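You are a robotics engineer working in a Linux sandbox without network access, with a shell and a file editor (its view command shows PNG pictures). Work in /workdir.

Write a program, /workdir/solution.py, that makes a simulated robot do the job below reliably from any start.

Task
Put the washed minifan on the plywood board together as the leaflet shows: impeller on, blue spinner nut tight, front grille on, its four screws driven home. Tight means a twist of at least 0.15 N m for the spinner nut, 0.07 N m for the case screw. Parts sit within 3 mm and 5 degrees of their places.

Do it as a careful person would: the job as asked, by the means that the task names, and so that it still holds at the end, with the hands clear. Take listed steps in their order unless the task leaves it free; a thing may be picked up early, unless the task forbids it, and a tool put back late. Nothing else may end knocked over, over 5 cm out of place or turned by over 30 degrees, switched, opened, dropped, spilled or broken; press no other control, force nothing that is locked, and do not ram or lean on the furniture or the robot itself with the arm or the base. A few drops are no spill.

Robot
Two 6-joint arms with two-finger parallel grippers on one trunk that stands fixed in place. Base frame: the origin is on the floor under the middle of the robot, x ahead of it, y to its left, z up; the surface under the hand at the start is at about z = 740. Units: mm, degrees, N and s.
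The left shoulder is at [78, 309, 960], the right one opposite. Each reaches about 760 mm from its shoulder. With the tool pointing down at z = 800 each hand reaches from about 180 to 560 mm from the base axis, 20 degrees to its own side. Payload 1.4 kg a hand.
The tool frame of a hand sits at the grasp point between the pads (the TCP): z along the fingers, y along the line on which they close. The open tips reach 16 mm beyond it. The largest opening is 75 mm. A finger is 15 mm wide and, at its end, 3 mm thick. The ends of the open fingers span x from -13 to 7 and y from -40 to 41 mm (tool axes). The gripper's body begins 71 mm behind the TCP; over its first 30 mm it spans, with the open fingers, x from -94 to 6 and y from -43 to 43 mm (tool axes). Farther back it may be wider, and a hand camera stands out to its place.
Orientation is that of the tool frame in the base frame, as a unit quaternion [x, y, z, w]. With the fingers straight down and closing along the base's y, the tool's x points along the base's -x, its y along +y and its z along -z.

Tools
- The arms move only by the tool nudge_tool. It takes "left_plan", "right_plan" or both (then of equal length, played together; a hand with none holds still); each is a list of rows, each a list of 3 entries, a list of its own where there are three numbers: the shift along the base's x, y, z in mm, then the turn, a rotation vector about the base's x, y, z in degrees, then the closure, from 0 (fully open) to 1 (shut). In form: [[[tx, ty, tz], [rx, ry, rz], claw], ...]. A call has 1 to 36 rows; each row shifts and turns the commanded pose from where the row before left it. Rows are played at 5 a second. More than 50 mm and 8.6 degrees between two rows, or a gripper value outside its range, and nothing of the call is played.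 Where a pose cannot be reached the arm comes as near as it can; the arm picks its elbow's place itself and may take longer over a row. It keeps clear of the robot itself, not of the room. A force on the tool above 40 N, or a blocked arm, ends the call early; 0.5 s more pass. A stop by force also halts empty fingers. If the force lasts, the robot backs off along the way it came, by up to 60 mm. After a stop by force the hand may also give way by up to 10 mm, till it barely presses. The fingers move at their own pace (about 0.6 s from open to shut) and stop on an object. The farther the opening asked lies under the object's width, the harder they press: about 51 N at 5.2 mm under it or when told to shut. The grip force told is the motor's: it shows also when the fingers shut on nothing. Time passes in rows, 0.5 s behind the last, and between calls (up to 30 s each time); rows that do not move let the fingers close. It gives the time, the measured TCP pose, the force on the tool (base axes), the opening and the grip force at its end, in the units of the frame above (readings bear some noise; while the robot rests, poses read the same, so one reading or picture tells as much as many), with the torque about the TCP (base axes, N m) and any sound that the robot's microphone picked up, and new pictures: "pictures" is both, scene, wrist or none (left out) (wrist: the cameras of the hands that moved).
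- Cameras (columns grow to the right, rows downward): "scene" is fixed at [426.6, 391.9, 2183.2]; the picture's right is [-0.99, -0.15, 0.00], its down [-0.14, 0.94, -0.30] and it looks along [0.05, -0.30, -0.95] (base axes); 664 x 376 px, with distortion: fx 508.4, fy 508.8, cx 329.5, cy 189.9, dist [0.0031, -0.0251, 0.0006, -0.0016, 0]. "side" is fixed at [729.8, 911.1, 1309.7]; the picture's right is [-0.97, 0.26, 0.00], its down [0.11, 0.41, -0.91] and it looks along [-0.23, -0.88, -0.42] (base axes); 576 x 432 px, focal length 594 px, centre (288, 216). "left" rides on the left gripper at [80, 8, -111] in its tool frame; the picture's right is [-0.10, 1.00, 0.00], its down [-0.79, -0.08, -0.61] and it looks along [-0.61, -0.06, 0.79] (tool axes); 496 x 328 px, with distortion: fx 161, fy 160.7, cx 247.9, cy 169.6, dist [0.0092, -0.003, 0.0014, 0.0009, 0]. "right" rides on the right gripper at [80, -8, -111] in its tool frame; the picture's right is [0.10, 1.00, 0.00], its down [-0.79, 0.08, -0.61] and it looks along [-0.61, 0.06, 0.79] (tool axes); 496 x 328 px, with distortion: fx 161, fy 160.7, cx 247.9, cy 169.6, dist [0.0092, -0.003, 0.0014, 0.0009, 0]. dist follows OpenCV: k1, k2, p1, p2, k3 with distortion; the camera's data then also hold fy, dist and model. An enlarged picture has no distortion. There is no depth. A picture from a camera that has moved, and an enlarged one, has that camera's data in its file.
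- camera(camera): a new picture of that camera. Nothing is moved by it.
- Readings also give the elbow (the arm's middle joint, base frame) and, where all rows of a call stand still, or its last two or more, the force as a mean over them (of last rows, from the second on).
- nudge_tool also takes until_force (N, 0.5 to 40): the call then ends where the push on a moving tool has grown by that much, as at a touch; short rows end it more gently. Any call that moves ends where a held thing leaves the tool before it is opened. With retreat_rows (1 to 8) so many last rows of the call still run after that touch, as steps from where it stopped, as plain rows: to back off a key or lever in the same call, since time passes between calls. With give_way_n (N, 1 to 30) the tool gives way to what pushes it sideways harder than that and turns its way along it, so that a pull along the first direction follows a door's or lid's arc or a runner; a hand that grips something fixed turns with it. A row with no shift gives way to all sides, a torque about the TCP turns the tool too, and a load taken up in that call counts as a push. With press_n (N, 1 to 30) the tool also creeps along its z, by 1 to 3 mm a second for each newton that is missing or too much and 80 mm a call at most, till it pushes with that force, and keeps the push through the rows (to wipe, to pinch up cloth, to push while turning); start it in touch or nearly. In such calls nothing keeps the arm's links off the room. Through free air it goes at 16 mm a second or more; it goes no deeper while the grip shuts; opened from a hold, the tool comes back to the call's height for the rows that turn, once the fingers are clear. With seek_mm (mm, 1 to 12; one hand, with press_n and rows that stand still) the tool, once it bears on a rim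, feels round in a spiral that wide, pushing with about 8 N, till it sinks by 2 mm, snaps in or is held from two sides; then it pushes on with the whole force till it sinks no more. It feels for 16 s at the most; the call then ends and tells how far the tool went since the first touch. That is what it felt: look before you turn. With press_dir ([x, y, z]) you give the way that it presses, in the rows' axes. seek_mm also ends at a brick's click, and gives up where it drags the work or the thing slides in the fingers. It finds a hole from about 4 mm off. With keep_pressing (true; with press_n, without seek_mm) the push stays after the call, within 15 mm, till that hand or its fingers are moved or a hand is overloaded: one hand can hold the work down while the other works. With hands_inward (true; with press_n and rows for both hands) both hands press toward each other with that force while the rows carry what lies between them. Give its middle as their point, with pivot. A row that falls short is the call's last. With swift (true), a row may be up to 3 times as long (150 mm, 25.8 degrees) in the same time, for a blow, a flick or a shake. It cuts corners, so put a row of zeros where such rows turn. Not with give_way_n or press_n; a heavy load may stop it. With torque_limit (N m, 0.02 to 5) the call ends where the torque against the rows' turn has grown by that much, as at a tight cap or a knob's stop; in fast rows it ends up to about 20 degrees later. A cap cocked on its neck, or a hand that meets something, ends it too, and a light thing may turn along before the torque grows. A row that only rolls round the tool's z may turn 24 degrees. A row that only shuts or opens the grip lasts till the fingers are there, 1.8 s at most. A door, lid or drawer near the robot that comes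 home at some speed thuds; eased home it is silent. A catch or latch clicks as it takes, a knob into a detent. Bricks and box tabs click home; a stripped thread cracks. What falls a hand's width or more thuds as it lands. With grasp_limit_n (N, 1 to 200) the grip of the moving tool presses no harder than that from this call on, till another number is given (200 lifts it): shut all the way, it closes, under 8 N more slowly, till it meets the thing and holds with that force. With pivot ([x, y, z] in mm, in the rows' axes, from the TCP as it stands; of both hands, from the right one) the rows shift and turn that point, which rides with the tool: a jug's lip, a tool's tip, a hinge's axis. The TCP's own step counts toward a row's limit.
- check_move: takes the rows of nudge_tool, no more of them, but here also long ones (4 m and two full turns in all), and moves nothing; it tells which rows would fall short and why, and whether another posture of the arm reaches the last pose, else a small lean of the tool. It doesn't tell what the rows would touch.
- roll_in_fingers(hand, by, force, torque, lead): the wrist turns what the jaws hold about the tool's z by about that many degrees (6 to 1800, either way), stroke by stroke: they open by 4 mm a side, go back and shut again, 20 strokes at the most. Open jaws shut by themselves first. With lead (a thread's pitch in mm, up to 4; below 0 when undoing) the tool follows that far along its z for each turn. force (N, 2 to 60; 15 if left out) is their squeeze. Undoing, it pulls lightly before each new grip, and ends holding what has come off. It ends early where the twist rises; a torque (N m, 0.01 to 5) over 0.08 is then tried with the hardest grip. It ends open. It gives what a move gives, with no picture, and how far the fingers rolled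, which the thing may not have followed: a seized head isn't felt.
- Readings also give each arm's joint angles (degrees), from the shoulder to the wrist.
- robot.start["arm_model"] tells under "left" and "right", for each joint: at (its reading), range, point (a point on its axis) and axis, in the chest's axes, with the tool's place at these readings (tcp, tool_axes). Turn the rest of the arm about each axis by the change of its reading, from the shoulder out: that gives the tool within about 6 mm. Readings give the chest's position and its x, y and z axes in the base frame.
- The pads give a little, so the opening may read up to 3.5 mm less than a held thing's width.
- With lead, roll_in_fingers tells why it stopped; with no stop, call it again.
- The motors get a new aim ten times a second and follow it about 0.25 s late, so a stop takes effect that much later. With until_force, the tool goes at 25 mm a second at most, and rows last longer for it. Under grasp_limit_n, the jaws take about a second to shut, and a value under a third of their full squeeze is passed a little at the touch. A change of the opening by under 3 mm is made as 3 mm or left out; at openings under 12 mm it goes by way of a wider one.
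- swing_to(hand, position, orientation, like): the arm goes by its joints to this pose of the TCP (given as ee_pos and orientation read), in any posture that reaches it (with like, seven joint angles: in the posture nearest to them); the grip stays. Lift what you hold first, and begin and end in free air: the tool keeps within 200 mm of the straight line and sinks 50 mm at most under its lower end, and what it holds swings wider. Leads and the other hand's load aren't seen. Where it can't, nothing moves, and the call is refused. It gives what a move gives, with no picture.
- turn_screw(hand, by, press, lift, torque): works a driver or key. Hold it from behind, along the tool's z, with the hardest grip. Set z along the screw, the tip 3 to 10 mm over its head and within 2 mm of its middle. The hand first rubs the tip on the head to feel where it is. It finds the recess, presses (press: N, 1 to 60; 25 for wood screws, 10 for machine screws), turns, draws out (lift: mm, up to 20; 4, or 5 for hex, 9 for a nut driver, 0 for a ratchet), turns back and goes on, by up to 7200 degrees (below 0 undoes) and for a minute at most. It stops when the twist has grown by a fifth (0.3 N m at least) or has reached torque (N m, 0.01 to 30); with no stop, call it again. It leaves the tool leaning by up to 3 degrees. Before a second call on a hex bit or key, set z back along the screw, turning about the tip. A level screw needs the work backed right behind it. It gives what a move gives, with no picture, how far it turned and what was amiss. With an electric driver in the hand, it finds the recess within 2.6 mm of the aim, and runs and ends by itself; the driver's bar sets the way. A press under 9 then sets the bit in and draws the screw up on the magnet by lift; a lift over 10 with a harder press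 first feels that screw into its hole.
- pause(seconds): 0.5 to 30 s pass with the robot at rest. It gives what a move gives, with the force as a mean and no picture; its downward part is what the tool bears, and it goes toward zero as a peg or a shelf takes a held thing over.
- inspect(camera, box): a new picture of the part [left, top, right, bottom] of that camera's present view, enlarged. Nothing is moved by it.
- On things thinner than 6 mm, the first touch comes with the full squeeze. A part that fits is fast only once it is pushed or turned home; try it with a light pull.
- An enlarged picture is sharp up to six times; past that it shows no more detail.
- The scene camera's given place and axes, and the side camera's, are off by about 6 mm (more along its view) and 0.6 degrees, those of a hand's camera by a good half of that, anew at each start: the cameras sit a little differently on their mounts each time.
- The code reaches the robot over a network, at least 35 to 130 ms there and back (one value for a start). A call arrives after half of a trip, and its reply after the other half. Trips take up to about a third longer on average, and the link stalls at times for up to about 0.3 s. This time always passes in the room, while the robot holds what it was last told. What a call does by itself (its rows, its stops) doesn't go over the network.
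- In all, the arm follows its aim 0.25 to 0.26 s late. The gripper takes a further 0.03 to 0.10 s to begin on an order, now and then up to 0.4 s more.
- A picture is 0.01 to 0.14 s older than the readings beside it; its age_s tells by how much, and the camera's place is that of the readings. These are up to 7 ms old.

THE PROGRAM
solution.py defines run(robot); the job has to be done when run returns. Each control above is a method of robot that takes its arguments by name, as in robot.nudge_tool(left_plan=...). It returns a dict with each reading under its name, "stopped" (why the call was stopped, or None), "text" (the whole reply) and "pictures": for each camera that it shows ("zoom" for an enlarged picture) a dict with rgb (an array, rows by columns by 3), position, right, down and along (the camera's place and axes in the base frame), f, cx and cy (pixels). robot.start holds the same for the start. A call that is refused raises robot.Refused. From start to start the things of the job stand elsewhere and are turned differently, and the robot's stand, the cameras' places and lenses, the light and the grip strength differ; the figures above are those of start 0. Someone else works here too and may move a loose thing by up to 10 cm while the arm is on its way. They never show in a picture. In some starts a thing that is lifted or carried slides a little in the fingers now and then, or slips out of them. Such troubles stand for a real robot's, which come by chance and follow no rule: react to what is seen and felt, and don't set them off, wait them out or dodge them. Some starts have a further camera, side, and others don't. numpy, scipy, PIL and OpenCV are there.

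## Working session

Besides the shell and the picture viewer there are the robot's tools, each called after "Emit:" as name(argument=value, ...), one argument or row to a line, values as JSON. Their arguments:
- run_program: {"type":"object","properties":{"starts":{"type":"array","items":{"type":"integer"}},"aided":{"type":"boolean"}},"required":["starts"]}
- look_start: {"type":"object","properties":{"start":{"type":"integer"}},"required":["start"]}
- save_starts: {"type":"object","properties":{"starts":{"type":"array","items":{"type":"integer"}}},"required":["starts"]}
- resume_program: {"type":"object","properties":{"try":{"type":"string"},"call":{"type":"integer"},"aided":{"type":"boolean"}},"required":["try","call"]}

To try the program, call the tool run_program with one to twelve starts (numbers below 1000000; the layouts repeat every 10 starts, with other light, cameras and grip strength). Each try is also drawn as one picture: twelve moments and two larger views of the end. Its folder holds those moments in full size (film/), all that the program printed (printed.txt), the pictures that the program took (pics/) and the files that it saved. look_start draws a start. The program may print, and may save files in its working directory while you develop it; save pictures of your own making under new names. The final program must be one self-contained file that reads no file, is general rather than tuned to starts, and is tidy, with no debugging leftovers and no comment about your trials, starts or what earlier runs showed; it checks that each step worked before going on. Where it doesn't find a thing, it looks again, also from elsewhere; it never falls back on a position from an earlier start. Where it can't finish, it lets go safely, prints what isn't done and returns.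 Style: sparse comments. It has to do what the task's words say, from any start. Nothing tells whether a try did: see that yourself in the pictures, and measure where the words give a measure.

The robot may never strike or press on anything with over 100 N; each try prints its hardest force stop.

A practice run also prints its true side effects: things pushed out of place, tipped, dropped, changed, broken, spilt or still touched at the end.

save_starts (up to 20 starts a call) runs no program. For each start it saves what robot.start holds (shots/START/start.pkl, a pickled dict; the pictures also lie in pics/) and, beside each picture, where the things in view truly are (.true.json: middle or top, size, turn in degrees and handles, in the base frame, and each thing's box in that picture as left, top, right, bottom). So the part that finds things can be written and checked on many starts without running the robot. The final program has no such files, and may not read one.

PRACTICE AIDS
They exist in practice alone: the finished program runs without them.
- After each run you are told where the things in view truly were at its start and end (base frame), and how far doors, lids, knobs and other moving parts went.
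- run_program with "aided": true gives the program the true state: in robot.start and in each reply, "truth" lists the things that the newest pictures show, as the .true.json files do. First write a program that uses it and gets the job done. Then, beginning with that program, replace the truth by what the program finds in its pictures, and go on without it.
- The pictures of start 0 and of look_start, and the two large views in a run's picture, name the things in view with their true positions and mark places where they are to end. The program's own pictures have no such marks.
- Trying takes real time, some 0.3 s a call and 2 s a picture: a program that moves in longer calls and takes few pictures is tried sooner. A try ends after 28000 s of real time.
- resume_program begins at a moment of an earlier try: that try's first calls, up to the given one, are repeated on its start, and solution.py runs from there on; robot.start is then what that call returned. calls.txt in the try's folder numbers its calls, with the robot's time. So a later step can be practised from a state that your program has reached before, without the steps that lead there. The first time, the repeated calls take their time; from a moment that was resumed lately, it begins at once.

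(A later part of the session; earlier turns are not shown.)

```bash
cd /workdir; cat src/f_loose.py src/d_arm.py
```

```text
# ---------------------------------------------------------------- loose things

class Part:
    """A loose thing.

    Its outline (None for a screw that is told by its silhouette), the ball round it, the height and width
    of its grip and its outermost points; the patch that it makes in a picture, the end of the board where
    it lies, how it rests there and the turns to try. sure holds the scores from which a fit is believed
    where the part is expected and where it is sought; pad is the point of the tool that takes it when it
    lies, and play tells how far the width in the fingers may differ.
    """

    def __init__(self, name, model, middle, radius, grip, width, hull,
                 patch=None, side=1, rest=np.eye(4), turns=(0,), sure=(0.52, 0.55), pad=None, opening=None, play=3.5):
        self.name, self.model, self.middle, self.radius, self.hull = name, model, middle * Z, radius, np.array(hull)
        self.grip, self.width, self.opening, self.play = grip * Z, width, opening or width + 24, play
        self.patch, self.side, self.rest, self.turns, self.sure, self.pad = patch, side, rest, turns, sure, pad


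IMPELLER = Part("impeller", impeller, 22, 35, 18, 32, circle(70), (Ground.white, 8500, 10), sure=(0.6, 0.75))
NUT = Part("spinner nut", nut, 10, 25, 6.5, 27.5, [0 * Z], (Ground.blue, 800, 2), -1)
GRILLE = Part("grille", grille, 13, 140, 19, 42, circle(130), (Ground.yellow, 36000, 14), -1,
              shift(z=6.7), range(0, 90, 10), (0.5, 0.72))
DRIVER = Part("screwdriver", screwdriver, 102, 120, DRIVER_REACH, 34, [0 * Z, 100 * Z, 205 * Z], (Ground.black, 2100, 4), 1,
              pose((-157, 0, 7), rot(Y * 87.5)), (0, 180), (0.57, 0.6), (0, 0, 3))
ON_ITS_SIDE, ON_ITS_HEAD = pose((-10.8, 0, 2.4), rot(Y * 81.6)), pose(SCREW * Z, rot(180 * X))
STANDING_SCREW = Part("screw", screw_in_holder, 4.5, 18, 14, 9, [0 * Z], opening=22)
PERCHED_SCREW = Part("screw", shank, 9.5, 18, 14, 9, [0 * Z], opening=22)
SET_SCREW = Part("screw", head_on_ear, SCREW, 10, 13.5, 9, [0 * Z], sure=(0.45, 0.52), opening=16)
UPRIGHT_SCREW = Part("screw", None, 9.5, 10, 13.5, 9, [0 * Z], opening=20)
LYING_SCREW = Part("screw", None, 9.5, 10, 16.2, 9, [0 * Z, SCREW * Z], rest=ON_ITS_SIDE, pad=(2.5, 0, 12.5), opening=20)
STRAY_SCREW = Part("screw", None, 9.5, 10, 14, 8.3, [0 * Z, SCREW * Z], rest=ON_ITS_SIDE, pad=(2.5, 0, 12.5), opening=26, play=6.2)
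LOOKOUTS = (200, -20), (100, -130), (280, 60), (0, 100), (-150, -100), (-250, 60)


def silhouette(hand, poses, reach):
    shot, middle = hand.shot(at(poses[0], MID_SCREW), 55), at(inv(hand.board) @ poses[0], MID_SCREW)
    for solid in FIXTURE:
        if solid[:, 2].max() > middle[2]:
            shot.hide(at(hand.board, solid))
    if middle[2] > 0:
        shot.free &= shot.covered(at(hand.board, HOLES[np.argmax(HOLES @ middle)] + EAR_TOP * Z + circle(23)))
    return Silhouette(shot, poses, reach)


def look(hand, part, guess, doubt, tries=3, strict=False):
    """The part's pose as the hand sees it near the guess, or None."""
    middle = at(guess, part.middle)
    if part.model is None:
        fit = silhouette(hand, [pose(middle) @ spin(a) @ pose(-middle) @ guess for a in (0, -7, 7, -14, 14)], 14)
        return fit.pose if fit.score > part.sure[strict] else None
    fit = Fit(hand.shot(middle, part.radius + 2.5 * np.sqrt(doubt[0, 0])), part.model, guess, doubt, tries)
    return fit.pose if fit.score > part.sure[strict] and fit.count > 25 else None


def ground_under(point):
    """The height of the ear, the board or the table under a point of the board's frame."""
    return EAR_TOP if point[2] > 0 else -RIM_HEIGHT - BOARD * (abs(point[:2]) > BOARD_SIZE / 2).any()


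def patches(hand, part):
    """Where in view the part may lie, and which way, in the board's frame. Places on the board come first."""
    (mask, area, bridge), shot, height = part.patch, hand.shot(), at(part.rest, part.middle)[2]
    for centre, radius in zip([0 * Z, *HOLES], (102, 29, 29, 29, 29)):
        shot.hide(at(hand.board, centre + cylinder(radius, -40, 15)))
    ground, found = Ground(shot, hand.board, height - RIM_HEIGHT, 450, 280), []
    for point, way in islice(ground.blobs(mask(ground), area, bridge), 3):
        x, y, _ = shot.on_plane(shot.pixel(at(hand.board, point)), hand.board, ground_under(point) + height)
        found.append(shift(x, y, ground_under(point)) @ spin(way))
    return sorted(found, key=lambda T: -T[2, 3])


def best_turn(shot, part, place, deviations):
    doubt = carried(spread(*deviations), part.rest)
    return max((Fit(shot, part.model, place @ spin(a) @ part.rest, doubt, 9) for a in part.turns), key=lambda fit: fit.score)


def slope_off_cage(point):
    """How the grille rests with its middle over this point: on the cage, or from its rim down to the board."""
    over = max(norm(point) - 92, 0)
    slope = (over > 0) * RIM_HEIGHT / (over + 105)
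    return pose(point - over * slope * Z, rot(heading((1, slope)) * unit(np.cross(Z, point))))


def grille_on_cage(hand):
    """Where the grille may lie on the cage or lean on it, by the part of its rim that shows beside the cage."""
    shot = hand.shot(at(hand.board, -100 * X), 220)
    r, g, b = np.moveaxis(shot.rgb, 2, 0)
    beside = 1 - shot.covered(at(hand.board, cylinder(92, -60, 0)))
    votes = shot.free * np.where((b < 0.45 * g) & (g > 0.72 * r), beside, -1.0)
    places = [hand.board @ slope_off_cage(np.array([x, y, 0])) for x in range(-222, 60, 5) for y in range(-120, 121, 5)]
    rim = GRILLE.middle + circle(88, 90)
    rims = shot.pixel(np.array([at(T, rim) for T in places]))
    merit = (sample(blurred(np.float32(votes), 4), rims) * shot.sees(rims)).mean(1)
    if merit.max() > 0.05:
        fit = best_turn(shot.coarse(), GRILLE, places[merit.argmax()] @ inv(GRILLE.rest), (12, 12, 8, 5, 5, 12))
        yield inv(hand.board) @ fit.pose @ inv(GRILLE.rest)


def search(hand, part):
    """Looks over the board and the table for the part, then from close by whether it is there."""
    aside, turn = min(part.radius / 3, 12), 12 if len(part.turns) > 1 else 0.1
    for x, y in LOOKOUTS:
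        if not look_from(hand, at(hand.board, (part.side * x, y, -RIM_HEIGHT)), 380, 5):
            continue
        places = [(place, 2, 0.6) for place in patches(hand, part)]
        if part is GRILLE:
            places += [(place, 5, 2) for place in grille_on_cage(hand)]
        for place, height, tilt in places:
            point = at(hand.board @ place, at(part.rest, part.middle) * Z)
            if not look_from(hand, point, 280, 5):
                continue
            fit = best_turn(hand.shot(point, 1.2 * part.radius + 30), part, hand.board @ place, (aside, aside, height, tilt, tilt, turn))
            if fit.score > part.sure[1] and fit.count > 30:
                return fit.pose
    raise Failed(f"the {part.name} was not found")


def least_lean(hand, points, swings=(0,)):
    """The most upright lean at which the hand reaches all the points at ease, also when swung round them."""
    reaches = lambda lean: all(hand.room(gripping(p, hand.toward(p) + a, lean), 24) > 4 for p in points for a in swings)
    return next((lean for lean in range(10, 48, 2) if reaches(lean)), 48)


def comes_down(hand, grip, up=Z):
    """Whether the hand can come down to the grip, with its fingers off the pegs."""
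    return hand.clear(grip) and hand.leeway([grip], 20, PEGS) > 1.5 and hand.can(pose(35 * up) @ grip, grip)


def upright_grip(hand, part, seen, place, swings=(0,), least=0):
    """A way to take the standing part, as a function of its pose, with which it can be stood at the place."""
    point, tilted = at(seen, part.grip), rot(np.degrees(np.cross(Z, seen[:3, 2])))
    least = max(least, least_lean(hand, [point + 35 * Z]), least_lean(hand, [place + part.grip + z * Z for z in (0, 30)], swings))
    leans = np.arange(least, 50 + 0.6 * between(seen[:3, 2], Z), 7)
    grips = [(hand.toward(point) + aside, lean) for lean in leans for aside in sorted(range(-90, 91, 15), key=abs)]
    if part is SET_SCREW:  # there is no room for a finger between it and the rim
        grips.sort(key=lambda grip: max(abs(wrap(grip[0] - heading(point - hand.board[:3, 3]), 180)), 20))
    for yaw, lean in grips:
        grip = lambda T: pose(at(T, part.grip), tilted) @ gripping(0 * Z, yaw, lean)
        if off_trunk(grip(seen)) > 35 and comes_down(hand, grip(seen), seen[:3, 2]):
            return grip
    return None


def holds(hand, part):
    return abs(hand.gap + 1.5 - part.width) < part.play


def seize(hand, part, seen, grip, force, back):
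    """Closes in on the part from this direction and draws it off that way. True if it is then the hand's load."""
    closer = look(hand, part, seen, carried(spread(5, 5, 0.5 if part is SET_SCREW else 2.5, 0.5, 0.5, 1), part.rest))
    if closer is None and part.model and part is not SET_SCREW:  # from here a stray screw may be hidden
        return False
    seen = seen if closer is None else closer
    hand.move(pose(20 * back) @ grip(seen), pace=(7, 4))
    hand.lower(grip(seen))
    if norm(offset(hand.pose, grip(seen))[:3]) > 12:
        return False
    for _ in range(2):
        hand.settle(grip(seen), within=0.8)
        before, closer = grip(seen), look(hand, part, seen, carried(spread(1.5, 0.4), part.rest))
        seen = seen if closer is None else closer
        if norm(offset(before, grip(seen))[:3]) < 1.5:
            break
    held, source = inv(hand.pose) @ seen, inv(hand.board) @ seen
    held[1, 3] -= at(held, part.grip)[1]
    hand.move(gap=0, rest=1, grasp_limit_n=force)
    if holds(hand, part):
        hand.homes.setdefault(part.name, source)
        if part is SET_SCREW:  # it may have caught the thread
            hand.move(seen @ spin(20) @ inv(held), pace=(5, 5))
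        if not hand.move(pose(25 * back) @ hand.pose, pace=(5, 4)) and holds(hand, part):
            hand.load = Load(hand, part, held, source)
            return True
    hand.move(gap=part.opening, rest=1)
    return False


def take(hand, part, seen, grip, force=35):
    """Takes the part up from about where it was seen. True if it is then the hand's load."""
    up = (seen @ inv(part.rest))[:3, 2]
    hand.travel(pose(35 * up) @ grip(seen), gap=part.opening)
    return seize(hand, part, seen, grip, force, up)


class Load:
    """A part in a hand, to be brought upright over a spot of the fan. Heights are those of its origin over that spot."""

    def __init__(self, hand, part, held, source, spot=0 * Z):
        self.hand, self.part, self.held, self.source = hand, part, held, source
        self.spot, self.frame, self.yaw = spot, hand.board, hand.toward(at(hand.board, spot))

    @property
    def hull(self):
        return at(self.held, self.part.hull)

    def goal(self, z, swing=0, aside=0 * Z):
        T = self.frame @ pose(self.spot + aside + z * Z)
        now = heading(np.cross((T @ inv(self.held))[:3, 1], Z))
        turn = self.yaw + swing - now
        return T @ spin(turn - wrap(turn, 90) if self.part is GRILLE else turn) @ inv(self.held)

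    def place(self):
        return at(inv(self.frame) @ self.hand.pose, self.held[:3, 3]) - self.spot

    def swing(self):
        return wrap(heading(np.cross(self.hand.pose[:3, 1], Z)) - self.yaw)

    def ahead(self, swing):
        return rot(Z * (self.yaw + swing)) @ X @ self.frame[:3, :3]

    def sight_fan(self):
        seen = sight(self.hand)
        self.frame = self.hand.board if seen is None else seen

    def in_hand(self):
        """Looks how the part sits in the fingers. False if it is not there."""
        for doubt, tries in ((spread(1, 1.5), 3), (spread(5, 5), 18)) if holds(self.hand, self.part) else ():
            seen = look(self.hand, self.part, self.hand.pose @ self.held, carried(doubt, pose(-self.part.grip)), tries)
            if seen is not None:
                self.held = inv(self.hand.pose) @ seen
                return True
        return False

    def set_on(self, hover, above, passed, seat, swing=0):
        """Lowers the part toward its seat till it has passed a height, anew where it catches. False if it does not."""
        hand, ahead = self.hand, self.ahead(swing)
        hand.travel(self.goal(hover, swing), -RIM_HEIGHT)
        swing = self.swing()
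        for step in (0, 0, -1.5, 1.5, -3, 3):
            if not self.in_hand():
                break
            self.sight_fan()
            hand.settle(self.goal(above, swing, step * ahead), self.held[:3, 3])
            hand.move(self.goal(seat - 4, swing, step * ahead), pace=(2, 2), rest=1)
            if self.place()[2] > seat + 0.5:
                hand.move(*(self.goal(seat - 4, swing, step * ahead + p) for p in circle(2.5) + [0 * Z]), rest=1)
            if self.place()[2] < passed:
                return holds(hand, self.part)
            hand.move(self.goal(hover, swing), pace=(5, 4))
        return False

    def draw_tight(self, turn, twist):
        """Turns on in small steps till the wrist feels the twist. False if the stroke ends before that."""
        last = 0
        for swing in np.arange(self.swing() - 1, -DRIVER_SWING, -5):
            turn(swing, rest=2)
            if last + self.hand.twist > 2 * twist:
                return True
            last = self.hand.twist
        return False

    def let_go(self):
        self.hand.release(self.part.opening)

    def laying(self, place):
        return place @ inv(self.held)

    def lay(self, place=None):
        """Lays the part down at a pose on the board, or where it was taken."""
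        hand, place = self.hand, self.source if place is None else place

        def goal(z):
            T = self.laying(place)
            return kept_off_trunk(hand.board @ shift(z=z + max(1 - RIM_HEIGHT - at(T, 16 * Z)[2], 0)) @ T)

        if hand.gap > 0.6 and not hand.travel(goal(35), -RIM_HEIGHT):
            if self.part.model:
                self.in_hand()
            hand.settle(goal(12), within=1)
            hand.lower(goal(-2))
        self.let_go()


def empty(hand):
    if hand.load:
        hand.load.lay()


def level_grip(part, yaw, lean):
    return lambda T: pose(at(T, part.grip), leaning(yaw, lean)) @ pose(np.negative(part.pad))


def lying_grip(part, turn, lean):
    """A grip on a lying part, as a function of its pose. With turn 180 its tip is on the camera's side."""
    return lambda T: level_grip(part, heading(-T[:3, 2]) + turn, lean)(T)


def at_ease(hand, grip):
    return min(hand.room(grip), hand.room(shift(z=35) @ grip)) > 16 and all(hand.clear(pose(d) @ grip) for d in circle(10))


def free_places(hand, part, near, *grips):
    """Poses in which the part lies free on the board and all the grips reach it, the least turned first."""
    places = [shift(x, y, -RIM_HEIGHT) @ spin(a) @ pose(-at(part.rest, part.middle) * X) @ part.rest
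              for x in range(200, 280, 15) for y in range(-15, 61, 15) for a in range(0, 360, 10)]
    for place in sorted(places, key=lambda T: between(T[:3, 2], near[:3, 2]) + 0.2 * norm(T[:2, 3] - near[:2, 3])):
< truncated lines 300-301 >
...    free = (abs(p) < BOARD_SIZE / 2 - 5).all() and np.hypot(*p.T).min() > 140
        if free and np.linalg.norm(p[:, None] - HOLDERS[:, :2], axis=2).min() > 55:
            poses = [grip(hand.board @ place) for grip in grips]
            if all(at_ease(hand, T) for T in poses) and all(comes_down(hand, T) for T in poses):
                yield place


# ---------------------------------------------------------------- the arms
# Joints: turn, shoulder, elbow, wrist pitch, wrist side, roll.

SHOULDER, UPPER_ARM, FOREARM, WRIST, ELBOW_KINK = 20.0, 264.0, 252.2, 74.0, 13.76
WRIST_TO_TCP = np.array([44, 0, 166.3])
LOWEST = np.array([-148, -88, 2, -88, -88, -118])
HIGHEST = np.array([148, 118, 175, 88, 88, 118])
STIFFNESS = np.array([300, 450, 270, 12.5, 12, 12]) * 1000 / np.degrees(1) ** 2
MID_REACH = np.array([0, 25, 110, 45, 0, 0])
OPEN, FINGER_CORNER = 75.0, np.array([6, 0, 15.5])
# The hand but for its fingertips, from the camera round to the gripper's body: x, half width, z.
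HAND_PROFILE = np.array([[101, 22, -119], [88, 22, -105], [40, 12, -120], [6, 50, -70], [6, 30, -38], [6, 19, -11],
                         [-29, 14, -11], [-75, 35, -55], [-80, 50, -58], [-105, 50, -58], [-70, 50, -62], [-30, 50, -66], [6, 50, -70]])
HAND_HULL = np.vstack([np.linspace(HAND_PROFILE[:-1], HAND_PROFILE[1:], 3).reshape(-1, 3) * (1, y, 1) for y in np.linspace(-1, 1, 5)])
CAMERA_HULL = np.vstack([HAND_PROFILE[:3] * (1, y, 1) - z * Z for y in (-1, 1) for z in (0, 30)])
BEAM_EDGE = 125, 893


class Failed(Exception):
    pass


def forward(base, q):
    turn = rot(Z * q[0])
    upper, fore, wrist = (turn @ rot(Y * a) for a in (q[1], q[1] + q[2] - ELBOW_KINK, q[1] + q[2] + q[3]))
    R = wrist @ rot(-X * q[4]) @ rot(Z * q[5])
    links = SHOULDER * turn[:, 0] + UPPER_ARM * upper[:, 2] + FOREARM * fore[:, 2] + WRIST * wrist[:, 2]
    return pose(base + links + R @ WRIST_TO_TCP, R)


def inverse(base, T):
    w = at(T, -WRIST_TO_TCP) - base
    turn = heading(w)
    w, R = w @ rot(Z * turn), rot(-Z * turn) @ T[:3, :3]
    pitch = heading((R[2, 2], R[0, 2])) % 360
    side = np.degrees(np.arcsin(R[1, 2]))
    r, _, h = w - WRIST * rot(Y * pitch)[:, 2] - SHOULDER * X
    bend = np.arccos(np.clip((r * r + h * h - UPPER_ARM ** 2 - FOREARM ** 2) / (2 * UPPER_ARM * FOREARM), -1, 1))
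    shoulder = heading((h, r)) - heading((UPPER_ARM + FOREARM * np.cos(bend), FOREARM * np.sin(bend)))
    elbow = np.degrees(bend) + ELBOW_KINK
    roll = heading(rot(X * side) @ rot(-Y * pitch) @ R[:, 0])
    return np.array([turn, shoulder, elbow, pitch - shoulder - elbow, side, roll])


def joint_errors(q, bias):
    """How far the joints are from their readings q.

    bias holds six fixed offsets, which turn the tool but hardly shift it in mid reach, and the shift
    that is left there. Near full stretch the joints cannot make up for the offsets' whole shift.
    """
    q = np.r_[q[:2], max(q[2], ELBOW_KINK + 2), q[3:]]
    way = bias[6:] + (forward(0, MID_REACH) - forward(0, MID_REACH + bias[:6]))[:3, 3]
    made_up = 1000 * (inverse(0, pose(way / 1000) @ forward(0, q)) - q)
    return bias[:6] + made_up * 8 / max(abs(made_up).max(), 8)


def off_trunk(T):
    """How far a hand with this pose stays from the beam that carries the arms."""
    return np.linalg.norm(np.maximum(at(T, HAND_HULL)[:, ::2] - BEAM_EDGE, 0), axis=1).min()


def kept_off_trunk(T):
    return shift(x=max(24 - off_trunk(T), 0)) @ T


class Hand:
    """An arm with its gripper and camera.

    The joints' readings are off by some degrees. Each sight of the fan refines these errors and the
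    board's pose (the cage's frame, x toward the screwdriver), and all poses here are corrected by them.
    """

    def __init__(self, robot, side):
        self.robot, self.side = robot, side
        start = robot.start
        self.base = np.add(start["chest position"], start["arm_model"][side]["point"][0] * (X + Y))
        self.bias, self.board, self.claw = np.zeros(9), shift(z=TABLE + BOARD + RIM_HEIGHT), 0.0
        self.doubt = np.diag(np.array([1, 1, 1, 4, 3, 4, 4, 4, 7, 300, 300, 1, 0.2, 0.2, 90]) ** 2)
        self.fan, self.load, self.homes = cage, None, {}
        self.take(start)
        self.aim = self.reading
        self.wide = Shot(start["pictures"][side])
        self.mount = inv(self.reading) @ self.wide.camera

    def take(self, reply):
        self.reply = reply
        R = Rotation.from_quat(reply[self.side + "_orientation"]).as_matrix()
        self.reading = pose(reply[self.side + "_ee_pos"], R)
        self.joints = inverse(self.base, self.reading)
        self.gap = reply[self.side + "_finger_gap"]
        self.force, self.moment = np.array(reply[self.side + "_ft_force"]), np.array(reply[self.side + "_moment"])
        self.twist = self.moment[2]

    @property
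    def pose(self):
        return self.true_pose(self.joints, self.bias)

    def true_pose(self, q, bias):
        return forward(self.base, q + joint_errors(q, bias))

    def angles(self, T):
        """What the joints read when the hand truly has this pose."""
        q = true = inverse(self.base, T)
        for _ in range(5):
            q = true - joint_errors(q, self.bias)
        return q

    def room(self, T, bend=8):
        """The degrees that the nearest joint has left at this pose, if the elbow is to keep this bend."""
        q = self.angles(T)
        stretch = min(q[2], inverse(self.base, T)[2]) - ELBOW_KINK - bend
        return min((q - LOWEST).min(), (HIGHEST - q).min(), stretch)

    def pushing(self, T, point, force):
        """The pose to aim at so that the soft joints, held at T, push with this force at a point of the hand."""
        q = self.angles(T)
        lever = slopes(lambda x: at(forward(self.base, q + x), point), 6)
        return self.true_pose(q + force @ lever / STIFFNESS, self.bias)

    def catch_up(self, share):
        """Takes a share of the joints' present lag into account in all later moves."""
        self.aim = stepped(self.aim, share * offset(self.aim, self.reading))

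    def toward(self, point):
        return heading(np.asarray(point) - self.base)

    def rows(self, last, goals, pace):
        rows = []
        for goal in goals:
            aim = forward(self.base, self.angles(goal))
            way, turn = aim[:3, 3] - last[:3, 3], rotvec(aim @ inv(last))
            n = int(max(np.ceil(norm(way) / pace[0]), np.ceil(norm(turn) / pace[1]), 1))
            rows, last = rows + n * [[(way / n).tolist(), (turn / n).tolist(), self.claw]], aim
        return rows, last

    def move(self, *goals, gap=None, pace=(30, 8), rest=0, **how):
        """Goes through the poses in straight lines. Returns why it was stopped, or None."""
        self.claw = self.claw if gap is None else 1 - gap / OPEN
        rows, self.aim = self.rows(self.aim, goals, pace)
        rows += rest * [[[0, 0, 0], [0, 0, 0], self.claw]]
        for first in range(0, len(rows), 36):
            self.take(self.robot.nudge_tool(**{self.side + "_plan": rows[first:first + 36]}, **how))
            stopped = self.reply["stopped"] or ("out of reach" if "out of reach" in self.reply["text"] else None)
            if stopped:
                self.aim = self.reading
                return stopped
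        return None

    def settle(self, goal, point=0 * Z, within=0.6):
        """Brings a point of the hand to its place, although the joints lag. Eases off where it bears on something."""
        for _ in range(5):
            miss = (at(self.pose, point) - at(goal, point)) * (1, 1, 0.5)
            if self.force[2] > 8:
                self.move(shift(z=2 * max(miss[2], 0)) @ goal)
                break
            if max(norm(miss), norm(offset(self.pose, goal)[3:])) < within:
                break
            self.aim = self.reading
            if self.move(goal, pace=(10, 4)):
                break

    def lower(self, goal):
        """Comes down to the goal, at the last in small steps, or as far as it can without bearing on something."""
        for z in (6, 3, 0):
            if self.move(shift(z=z) @ goal, pace=(5, 4), rest=1) or self.force[2] > 10:
                break

    def can(self, *goals):
        """Whether the arm can go through the poses without meeting its limits or the trunk."""
        if min(map(self.room, goals)) < 2 or min(map(off_trunk, goals)) < 16:
            return False
        route = self.route(goals[0], 80)[:-1]
        rows, _ = self.rows(self.reading, route[::len(route) // 15 + 1] + list(goals), (500, 120))
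        return "fall short" not in self.robot.check_move(**{self.side + "_plan": rows[:36]})["text"]

    def clear(self, T):
        """Whether the hand stays off the board and the fan, with its knob, rim and ears, at this pose."""
        p = at(inv(self.board) @ T, HAND_HULL)
        r, ear = np.hypot(p[:, 0], p[:, 1]), np.linalg.norm(abs(p[:, :2]) - HOLES[1, :2], axis=1)
        zones = [(r < 70) & (self.fan is cage), r < 35, r < 108, ear < 34]
        return (p[:, 2] > np.select(zones, [-30, 35, 19, 11], 5 - RIM_HEIGHT)).all()

    def leeway(self, poses, gap, solids):
        """About how far the gripper and its camera stay from some solids on the board at these poses."""
        points = np.vstack([at(inv(T) @ self.board, solid) for T in poses for solid in solids])
        pieces = (ConvexHull(piece).equations for piece in (*gripper_hulls(gap), CAMERA_HULL))
        return min((points @ planes[:, :3].T + planes[:, 3]).max(1).min() for planes in pieces)

    def shot(self, point=None, radius=0.0):
        """A picture of a ball round the point, or of the whole view, with the gripper masked."""
        self.wide.camera = self.pose @ self.mount
        size = np.array(self.wide.free.shape[::-1])
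        middle, half = size / 2, size / 2
        if point is not None:
            depth = max(self.wide.local(point)[2], 30)
            half = size * np.clip(self.wide.f * radius * norm(self.wide.local(point)) / depth ** 2 / size[1], 1 / 12, 0.5)
            middle = np.clip(self.wide.pixel(point), half, size - half)
        box = [int(round(a)) for a in np.r_[middle - half, middle + half]]
        shot = Shot(self.robot.inspect(camera=self.side, box=box)["pictures"]["zoom"], self.wide.camera)
        shot.hide_gripper(self.pose, self.gap)
        return shot

    def viewpoint(self, point, distance, lean=0, aside=0, askance=0):
        """A pose over the fan and off the trunk, near this lean, from which the camera sees the point clear of the fingers."""
        for more in sorted(range(-40, 61, 5), key=abs):
            R = leaning(self.toward(point) + aside, lean + more)
            T = pose(point - distance * R @ rot(-Y * 16)[:, 2], rot(Z * askance) @ R) @ pose(-self.mount[:3, 3])
            T = shift(max(190 - (T @ self.mount)[0, 3], 0), 0, max(self.board[2, 3] + 62 - T[2, 3], 0)) @ T
            if self.room(T, 22) > 2 and self.clear(T) and self.can(T):
                return T
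        return None

    def raised(self, T, height):
        """T at least this high over the rim and with its load over all things, drawn in as far as the reach asks."""
        p = at(inv(self.board) @ T, np.vstack([HAND_HULL, self.load.hull]) if self.load else HAND_HULL)
        under = np.interp(np.hypot(p[:, 0], p[:, 1]), (140, 210), (42, -42)) - p[:, 2]
        T = kept_off_trunk(shift(z=max(self.board[2, 3] + height - T[2, 3], under.max(), 0)) @ T)
        for _ in range(15):
            if inverse(self.base, T)[2] < ELBOW_KINK + 15:
                T = pose(10 * unit((self.base - T[:3, 3]) * (X + Y))) @ T
        return self.true_pose(np.clip(self.angles(T), LOWEST + 2, HIGHEST - 2), self.bias)

    def route(self, goal, height):
        a, b = (inverse(self.base, self.raised(T, height)) for T in (self.pose, goal))
        steps = np.linspace(a, b, int(abs(b - a).max() / (4 if self.load else 15)) + 2)
        return [self.raised(forward(self.base, q), height) for q in steps] + [goal]

    def travel(self, goal, height=80, gap=None):
        """Up, across and down to the goal, through free air. Ends early if the load falls."""
        for more in (0, 60, 120):
            self.aim = self.reading
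            stopped = self.move(*self.route(goal, height + more), gap=gap, rest=1)
            if not stopped or "left the tool" in stopped:
                return stopped or self.settle(goal, within=5)
            self.move(shift(40, 0, 20) @ self.pose)
        raise Failed(f"the {self.side} arm was stopped on its way: {stopped}")

    def release(self, opening):
        """Takes the strain off the joints, opens the fingers and draws them off upward."""
        self.load = None
        self.move(shift(z=-1) @ self.pose)
        self.move(gap=opening, rest=1)
        self.move(shift(z=15) @ self.pose, shift(z=45) @ self.pose, pace=(8, 4))

    def park(self, height=170):
        yaw = np.sign(self.base[1]) * 30
        self.travel(self.raised(pose((self.base + 300 * rot(Z * yaw)[:, 0]) * (X + Y), leaning(yaw, 10)), height))

    def seen_with(self, x, T):
        """Where T on the board would show if the offsets and the board's pose were off by x."""
        true = self.true_pose(self.joints, self.bias + x[:9])
        return self.pose @ inv(true) @ stepped(self.board, x[9:]) @ inv(self.board) @ T

    def doubt_of(self, T):
        slope = slopes(lambda x: offset(T, self.seen_with(x, T)), 15)
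        return slope @ self.doubt @ slope.T + spread(1.5, 0.3)

    def learn(self, seen, information):
        """Takes in a sight of the board's frame."""
        noise = np.linalg.inv(information + 1e-4 * np.eye(6)) + spread(0.8, 0.15)
        misfit = lambda x: offset(seen, self.seen_with(x, self.board))
        x = np.zeros(15)
        for _ in range(4):
            slope = slopes(lambda dx: misfit(x + dx), 15)
            gain = self.doubt @ slope.T @ np.linalg.inv(slope @ self.doubt @ slope.T + noise)
            x = gain @ (slope @ x - misfit(x))
        self.bias, self.board = self.bias + x[:9], stepped(self.board, x[9:])
        self.doubt = self.doubt - gain @ slope @ self.doubt + np.diag(6 * [0.03 ** 2] + 3 * [0.2 ** 2] + 6 * [0])
        self.doubt = (self.doubt + self.doubt.T) / 2

    def expect_board(self, board, shifted, turned):
        """Forgets where on the table the board lies, but for this guess."""
        self.board = board
        for k, deviation in ((9, shifted), (10, shifted), (14, turned)):
            self.doubt[k], self.doubt[:, k] = 0, 0
            self.doubt[k, k] = deviation ** 2

    def find_camera(self):
        """Corrects the camera's place on the hand by the open fingers, seen against a light ground."""
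        fit = Fit(self.bare_shot(), open_fingers, self.pose, spread(3, 0.3), 8)
        if fit.score > 0.75:
            self.mount = inv(fit.pose) @ self.pose @ self.mount
        return fit.score > 0.75

    def bare_shot(self):
        shot = self.shot(at(self.pose, (0, 0, 0)), 38)
        shot.free[:] = 1
        return shot
```

```bash
cd /workdir; cat src/h_screws.py; head -20 src/a_geom.py
```

```text
# ---------------------------------------------------------------- the screws

HEAD_LOOSE, HEAD_HOME = 14.3, 10.0
FRONT_VIEWS = (400, 30, 30, 35), (400, 30, 20, 35), (400, 30, 40, 35)
SIDE_VIEWS = (420, 30, -40, 45), (440, 30, -30, 45), (420, 30, -50, 40)
LOW_VIEWS = (340, 40, -35, 40), (360, 40, -20, 35)
SCREW_LOOKOUTS = (190, -70), (60, -170), (190, 80), (320, -170), (-160, -110), (-160, 80)
LYING_WAYS = [spin(a) @ ON_ITS_SIDE for a in range(0, 360, 15)]
SETTING_GRIP = lying_grip(LYING_SCREW, 180, -18)


def crossing(rays, points, pull=0):
    """The point nearest to the lines through the points along the rays, if a weight may pull it toward zero."""
    across = [np.eye(3) - np.outer(ray, ray) for ray in rays]
    return np.linalg.solve(sum(across) + pull, sum(P @ p for P, p in zip(across, points)))


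class Guided(Load):
    """A load whose tip is brought to one of the holes under the eye of the other hand."""

    def __init__(self, hand, eye, part, hole, height):
        super().__init__(hand, part, hand.load.held, hand.load.source, hole + height * Z)
        self.eye, self.hole, self.seen = eye, hole, eye.board

    def tip(self):
        return inv(self.frame) @ self.hand.pose @ self.held

    def sight_from(self, views):
        """What sight_tip finds from the first of the views that shows the tip."""
        for view in views:
            if holds(self.hand, self.part) and look_from(self.eye, at(self.eye.board, self.hole + 40 * Z), *view):
                seen = sight(self.eye)
                self.seen = self.eye.board if seen is None else seen
                found = self.sight_tip()
                if found:
                    return found
        raise Failed(f"the {self.part.name}'s tip is not to be seen over the hole")

    def correct(self, rays, places, deviations, axis=None):
        """Takes in the lines on which the tip was seen, given how far off it may be ahead, aside and up. Returns how far it was."""
        ahead, tip = self.ahead(self.swing()), self.tip()
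        pull = np.array([ahead, np.cross(Z, ahead), Z]).T * 0.6 / deviations
        way = crossing(rays, [place - self.place() for place in places], pull @ pull.T)
        tilt = 0 * Z if axis is None else np.degrees(np.cross(tip[:3, 2], axis))
        self.held = inv(self.hand.pose) @ self.frame @ pose(tip[:3, 3] + way, rot(tilt) @ tip[:3, :3])
        return norm(way)


class Insertion(Guided):
    """A screw on its way into its hole."""

    def __init__(self, hand, eye, hole):
        super().__init__(hand, eye, UPRIGHT_SCREW, hole, HEAD_LOOSE - SCREW)
        along_pads = spin(heading(self.held[1, :3]) - 90)
        self.held, self.source = self.held @ along_pads, self.source @ along_pads
        self.ear = pose(hole, rot(Z * heading(hole)))
        self.flat = (inv(self.held) @ hand.mount)[2, 3] < 20

    def find_tip(self, hand, fan):
        """A hand's ray to the tip and the screw's pose, in the fan's frame as the ear under the screw gives it."""
        shot = hand.shot(at(fan @ self.tip(), 3 * Z), 21)
        shot.hide_gripper(fan @ inv(self.frame) @ self.hand.pose, self.hand.gap)
        tip = Fit(shot, shank, fan @ self.tip(), carried(spread(3, 1.2, 2, 1, 6, 0.1), shift(z=-15)), 9)
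        shot.hide(at(tip.pose, [p + z * Z for p in circle(3.2) for z in (0.5, SCREW)]))
        under = Fit(shot, ear, fan @ self.ear, spread(1.5, 0.1), 3)
        if tip.score < 0.65 or under.score < 0.55 or tip.count < 12:
            return None
        tip, camera = (self.ear @ inv(under.pose) @ T for T in (tip.pose, shot.camera))
        return unit(tip[:3, 3] - camera[:3, 3]), tip

    def sight_tip(self):
        return self.find_tip(self.eye, self.seen)

    def sights(self, watched):
        """The tip as both cameras see it. A hand that lies flat cannot see the ear, and the eye then looks twice."""
        if not self.flat:
            return [watched and self.sight_tip() or self.sight_from(LOW_VIEWS + SIDE_VIEWS), self.find_tip(self.hand, self.frame)]
        sights = [self.sight_from(LOW_VIEWS + SIDE_VIEWS)]
        with suppress(Failed):
            sights.append(self.sight_from(FRONT_VIEWS))
        return sights

    def hover(self, swing, watched):
        """Brings the tip over the hole. It comes from above each time, so that the joints lag as they will on the way in."""
        for _ in range(5):
            self.hand.move(*(self.goal(z, swing) for z in (20.5, 17.5, 15.5, 14.5)))
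            if not watched:
                self.sight_fan()
            rays, tips = zip(*filter(None, self.sights(watched)))
            axis = tips[np.argmin(abs(np.dot(rays, self.ahead(swing))))][:3, 2]
            askew = between(axis, self.tip()[:3, 2]) > 6
            self.correct(rays, [T[:3, 3] - self.spot for T in tips], (4, 1.5, 3), axis if askew else None)
            self.hand.catch_up(0.7)
            if norm(self.place()[:2]) < 0.7 and not askew:
                return
            watched = True

    def feel_in(self, swing):
        """Draws the tip to and fro across the hole under a light push."""
        star = [circle(3)[k] for k in (0, 6, 8, 2, 4, 10)] + [0 * Z]
        pushed = [self.hand.pushing(self.goal(-1.5, swing, p), self.held[:3, 3], -3 * Z) for p in star]
        self.hand.move(*pushed, self.goal(-1.5, swing), pace=(3, 2), rest=1)

    def set_in(self):
        """True once the tip has sunk into the thread's mouth, past the top of the boss."""
        hand, swings = self.hand, sorted(range(-45, 76, 15), key=lambda a: abs(a - 35 * self.flat))
        swing = next((a for a in swings if comes_down(hand, self.goal(0, a))), None)
        if swing is None or hand.travel(self.goal(25, swing), -RIM_HEIGHT):
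            return False
        for attempt, passed in enumerate((0.9, 1.0, 1.1, 1.3, 1.5)):
            self.hover(swing, attempt > 0)
            hand.move(self.goal(-2, swing), pace=(2, 2), rest=1)
            if self.place()[2] > 0:
                self.feel_in(swing)
            if self.place()[2] < passed:
                return holds(hand, self.part)
        return False


def farthest_first(hand, points):
    return sorted(map(tuple, points), key=lambda p: -norm(at(hand.board, p) - hand.base))


def take_standing(hand, part, seen, hole):
    grip = upright_grip(hand, part, seen, at(hand.board, hole), least=26)
    return grip is not None and take(hand, part, seen, grip, 200)


def take_set(hand, top, hole):
    return top is not None and take_standing(hand, SET_SCREW, hand.board @ pose(top - SCREW * Z), hole)


def screw_near(hand, point, reach):
    """The best fit of a screw that lies or stands near a point of the board's frame, and its middle in that frame."""
    rests = LYING_WAYS if point[2] > 0 else [*LYING_WAYS, np.eye(4), ON_ITS_HEAD]
    fit = silhouette(hand, [hand.board @ shift(*point[:2], ground_under(point)) @ T for T in rests], reach)
    return fit, at(inv(hand.board) @ fit.pose, MID_SCREW)


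def steel_round(hand, x, y):
    """Looks over the ground round a spot, tile by tile. Returns the places that look like a screw, the likeliest first."""
    if not look_from(hand, at(hand.board, (x, y, -RIM_HEIGHT)), 360, 5):
        return []
    sight(hand)
    found = [screw_near(hand, np.array([x + dx, y + dy, -RIM_HEIGHT]), 80) for dx, dy in product((-80, 0, 80), repeat=2)]
    found = [screw_near(hand, point, 16) for fit, point in found if fit.score > 0.5]
    points = [point for fit, point in sorted(found, key=lambda item: -item[0].score) if fit.score > 0.53]
    return [p for k, p in enumerate(points) if all(norm(p - other) > 10 for other in points[:k])]


def screws_at(hand, points):
    """Yields the pose of a screw for each of the points at which a close look shows one."""
    views = cycle([(280, 5, 0), (280, 20, 35), (280, 20, -35)])
    for point in points:
        for view in islice(views, 3):
            if look_from(hand, at(hand.board, point), *view):
                sight(hand)
                fit, _ = screw_near(hand, point, 20)
                if fit.score > 0.56:
                    yield fit.pose
                    break


def fallen_screws(hand):
    return screws_at(hand, (point for spot in SCREW_LOOKOUTS for point in steel_round(hand, *spot)))


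def stray_grips(hand, seen, misses):
    """The yaw, lean and opening of each grip that gets at a fallen screw: roomy and square ones first, more mixed after each miss."""
    grips = []
    for yaw, lean in product(heading(seen[:3, 2]) + np.arange(0, 360, 15), (-30, -15, 0, 15, 32, 48)):
        T = level_grip(STRAY_SCREW, yaw, lean)(seen)
        askew, way_in = abs(T[:3, 1] @ seen[:3, 2]), [T @ shift(z=-back) for back in (110, 70, 45, 25, 10, 0)]
        if askew < 0.9 and hand.room(T) > 2:
            opening, on_board = 20 + 14 * askew, inv(hand.board) @ way_in
            room = min(finger_room(on_board, opening), finger_room(on_board[-1:], 8) + 4)
            leeway = hand.leeway([shift(z=35) @ way_in[0], *way_in], opening, FIXTURE) + 2.5  # the hulls are that much too large
            if room > -3 and leeway > 0:
                awkward = 5 * askew ** 2 + abs(lean + 10) / 20 + T[:3, 0] @ seen[:3, 2] + 2 * max(1 - room, 0)
                grips.append((awkward - min(room, leeway, 9) + np.random.normal(0, 0.3 + misses), yaw, lean, opening))
    return [grip[1:] for grip in sorted(grips)]


def lay_handy(hand, seen, lean):
    """Lays a fallen screw on free wood, where it can be taken anew. One that stood is leant over till it topples."""
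    if abs(seen[2, 2]) < 0.7:
        grip = lying_grip(STRAY_SCREW, 180 * (hand.load.held[0, 2] < 0), lean)
    else:
        grip = lying_grip(STRAY_SCREW, *((180, 48) if lean < 8 else (0, -30)))
    handy = shift(260, -15, -RIM_HEIGHT) @ spin(90) @ ON_ITS_SIDE
    place = next(free_places(hand, STRAY_SCREW, handy, grip, SETTING_GRIP), handy)
    hand.load = Load(hand, STRAY_SCREW, inv(grip(place)) @ place, place)
    hand.load.lay()


def move_screw(hand, seen, misses):
    """Takes a fallen screw by any grip, coming in along the fingers, and lays it handier. False if that fails."""
    for yaw, lean, opening in stray_grips(hand, seen, misses):
        grip = level_grip(STRAY_SCREW, yaw, lean)
        far, near = (grip(seen) @ shift(z=-back) for back in (110, 35))
        if hand.can(far, grip(seen)):
            hand.travel(far, gap=opening)
            taken = not hand.move(near, pace=(12, 4), rest=1) and seize(hand, STRAY_SCREW, seen, grip, 200, -far[:3, 2])
            hand.move(far, pace=(10, 4))
            if taken:
                lay_handy(hand, seen, lean)
            return taken
    return False


def take_fallen(hand, seen, hole, misses):
    """Takes a fallen screw so that it can be stood in the hole, or else lays it handier for that. False if neither works."""
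    grip = seen[2, 2] > 0.7 and upright_grip(hand, UPRIGHT_SCREW, seen, at(hand.board, hole), least=26)
    if grip:
        return take(hand, UPRIGHT_SCREW, seen, grip, 200)
    if abs(seen[2, 2]) < 0.7 and hand.room(SETTING_GRIP(seen)) > 5 and comes_down(hand, SETTING_GRIP(seen)):
        return take(hand, LYING_SCREW, seen, SETTING_GRIP, 200)
    return move_screw(hand, seen, misses)


def clear_ear(hand, hole):
    """If a screw lies on the ear of this empty hole, moves it to the board."""
    for misses in range(4):
        seen = next(screws_at(hand, [hole + EAR_TOP * Z]), None)
        if seen is None or move_screw(hand, seen, misses):
            return


def fetch_screw(hand, holders, hole):
    """Takes a screw from the next holder that has one, or else one that has fallen.

    One that is picked up lying can be stood only in the holes on the hand's side, so these give theirs to the others.
    """
    for holder in islice(holders, 2 * len(HOLDERS)):
        if take_standing(hand, STANDING_SCREW, hand.board @ pose(holder + (STANDING - SCREW) * Z), hole):
            return
    if any(take_standing(hand, PERCHED_SCREW, hand.board @ pose(holder), hole) for holder in HOLDERS):
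        return
    if hole[0] < 0 and any(take_set(hand, top, hole) for other, top in sorted(find_heads(hand).items()) if other[0] > 0):
        return
    for _ in range(5):
        if not any(take_fallen(hand, seen, hole, k) for k, seen in enumerate(fallen_screws(hand))) or hand.load:
            break
    if not hand.load:
        raise Failed("a fallen screw could not be picked up")


def stand_screw(hand, eye, hole):
    """Stands the held screw in the hole, or puts it back. True if it went in."""
    hand.load = Insertion(hand, eye, hole)
    try:
        went_in = hand.load.set_in()
    except Failed:
        went_in = False
    if went_in:
        hand.release(13.5)
    eye.park()
    if not went_in:
        hand.load.lay()
    return went_in


def find_heads(hand):
    """For each hole, where a head stands at it in the fan's frame, as seen from several sides, or None."""
    lines = {tuple(hole): [] for hole in HOLES}
    for view, aside in enumerate((-40, 0, 40, 20, -20)):
        if view > 2 and min(map(len, lines.values())) > 1:
            break
        fan = inspect_fan(hand, (310, 25 if aside else 5, aside))
        for hole, found in lines.items():
            guess = fan @ pose(hole + (HEAD_LOOSE - SCREW) * Z)
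            seen = look(hand, SET_SCREW, guess, spread(2.5, 2.5, 2, 0.5, 0.5, 0.1), 6, strict=True)
            if seen is not None:
                top, eye = at(inv(fan), [at(seen, SCREW * Z), at(hand.pose, hand.mount[:3, 3])])
                found.append((unit(top - eye), top))
    proud = lambda found: len(found) > 1 and crossing(*zip(*found))[2] > HEAD_HOME
    return {hole: np.mean(found, 0)[1] if proud(found) else None for hole, found in lines.items()}


def put_screw(hand, eye, hole, holders, again):
    for attempt in range(4):
        if attempt or again:
            clear_ear(hand, hole)
        fetch_screw(hand, holders, hole)
        if stand_screw(hand, eye, hole) or find_heads(hand)[tuple(hole)] is not None:
            return


def reset_screw(hand, eye, hole, top):
    """Takes a screw that has missed the thread, by where the top of its head is, and stands it in the hole anew."""
    if take_set(hand, top, hole):
        stand_screw(hand, eye, hole)


def put_screws(hand, eye):
    inspect_fan(hand)
    holders, wrong = cycle(farthest_first(hand, HOLDERS)), dict.fromkeys(map(tuple, HOLES))
    for again, play in enumerate((2.6, 2.8, 2.8, 3.0, 3.2, 3.5)):
        for hole in farthest_first(hand, wrong):
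            with suppress(Failed):
                if wrong[hole] is None:
                    put_screw(hand, eye, np.array(hole), holders, again)
                else:
                    reset_screw(hand, eye, np.array(hole), wrong[hole])
            empty(hand)
        wrong = {hole: top for hole, top in find_heads(hand).items() if top is None or norm(top - hole - HEAD_LOOSE * Z) > play}
        if not wrong:
            return
    raise Failed(f"{len(wrong)} of the screws could not be stood in the holes")
from contextlib import suppress
from itertools import cycle, islice, product

import cv2
import numpy as np
from scipy.ndimage import median_filter
from scipy.spatial import ConvexHull
from scipy.spatial.transform import Rotation

# Units: mm, degrees, N. A pose is a 4 x 4 matrix.
X, Y, Z = np.eye(3)


def norm(v):
    return float(np.linalg.norm(v))


def unit(v):
    return np.asarray(v, float) / np.linalg.norm(v, axis=-1, keepdims=True)
```

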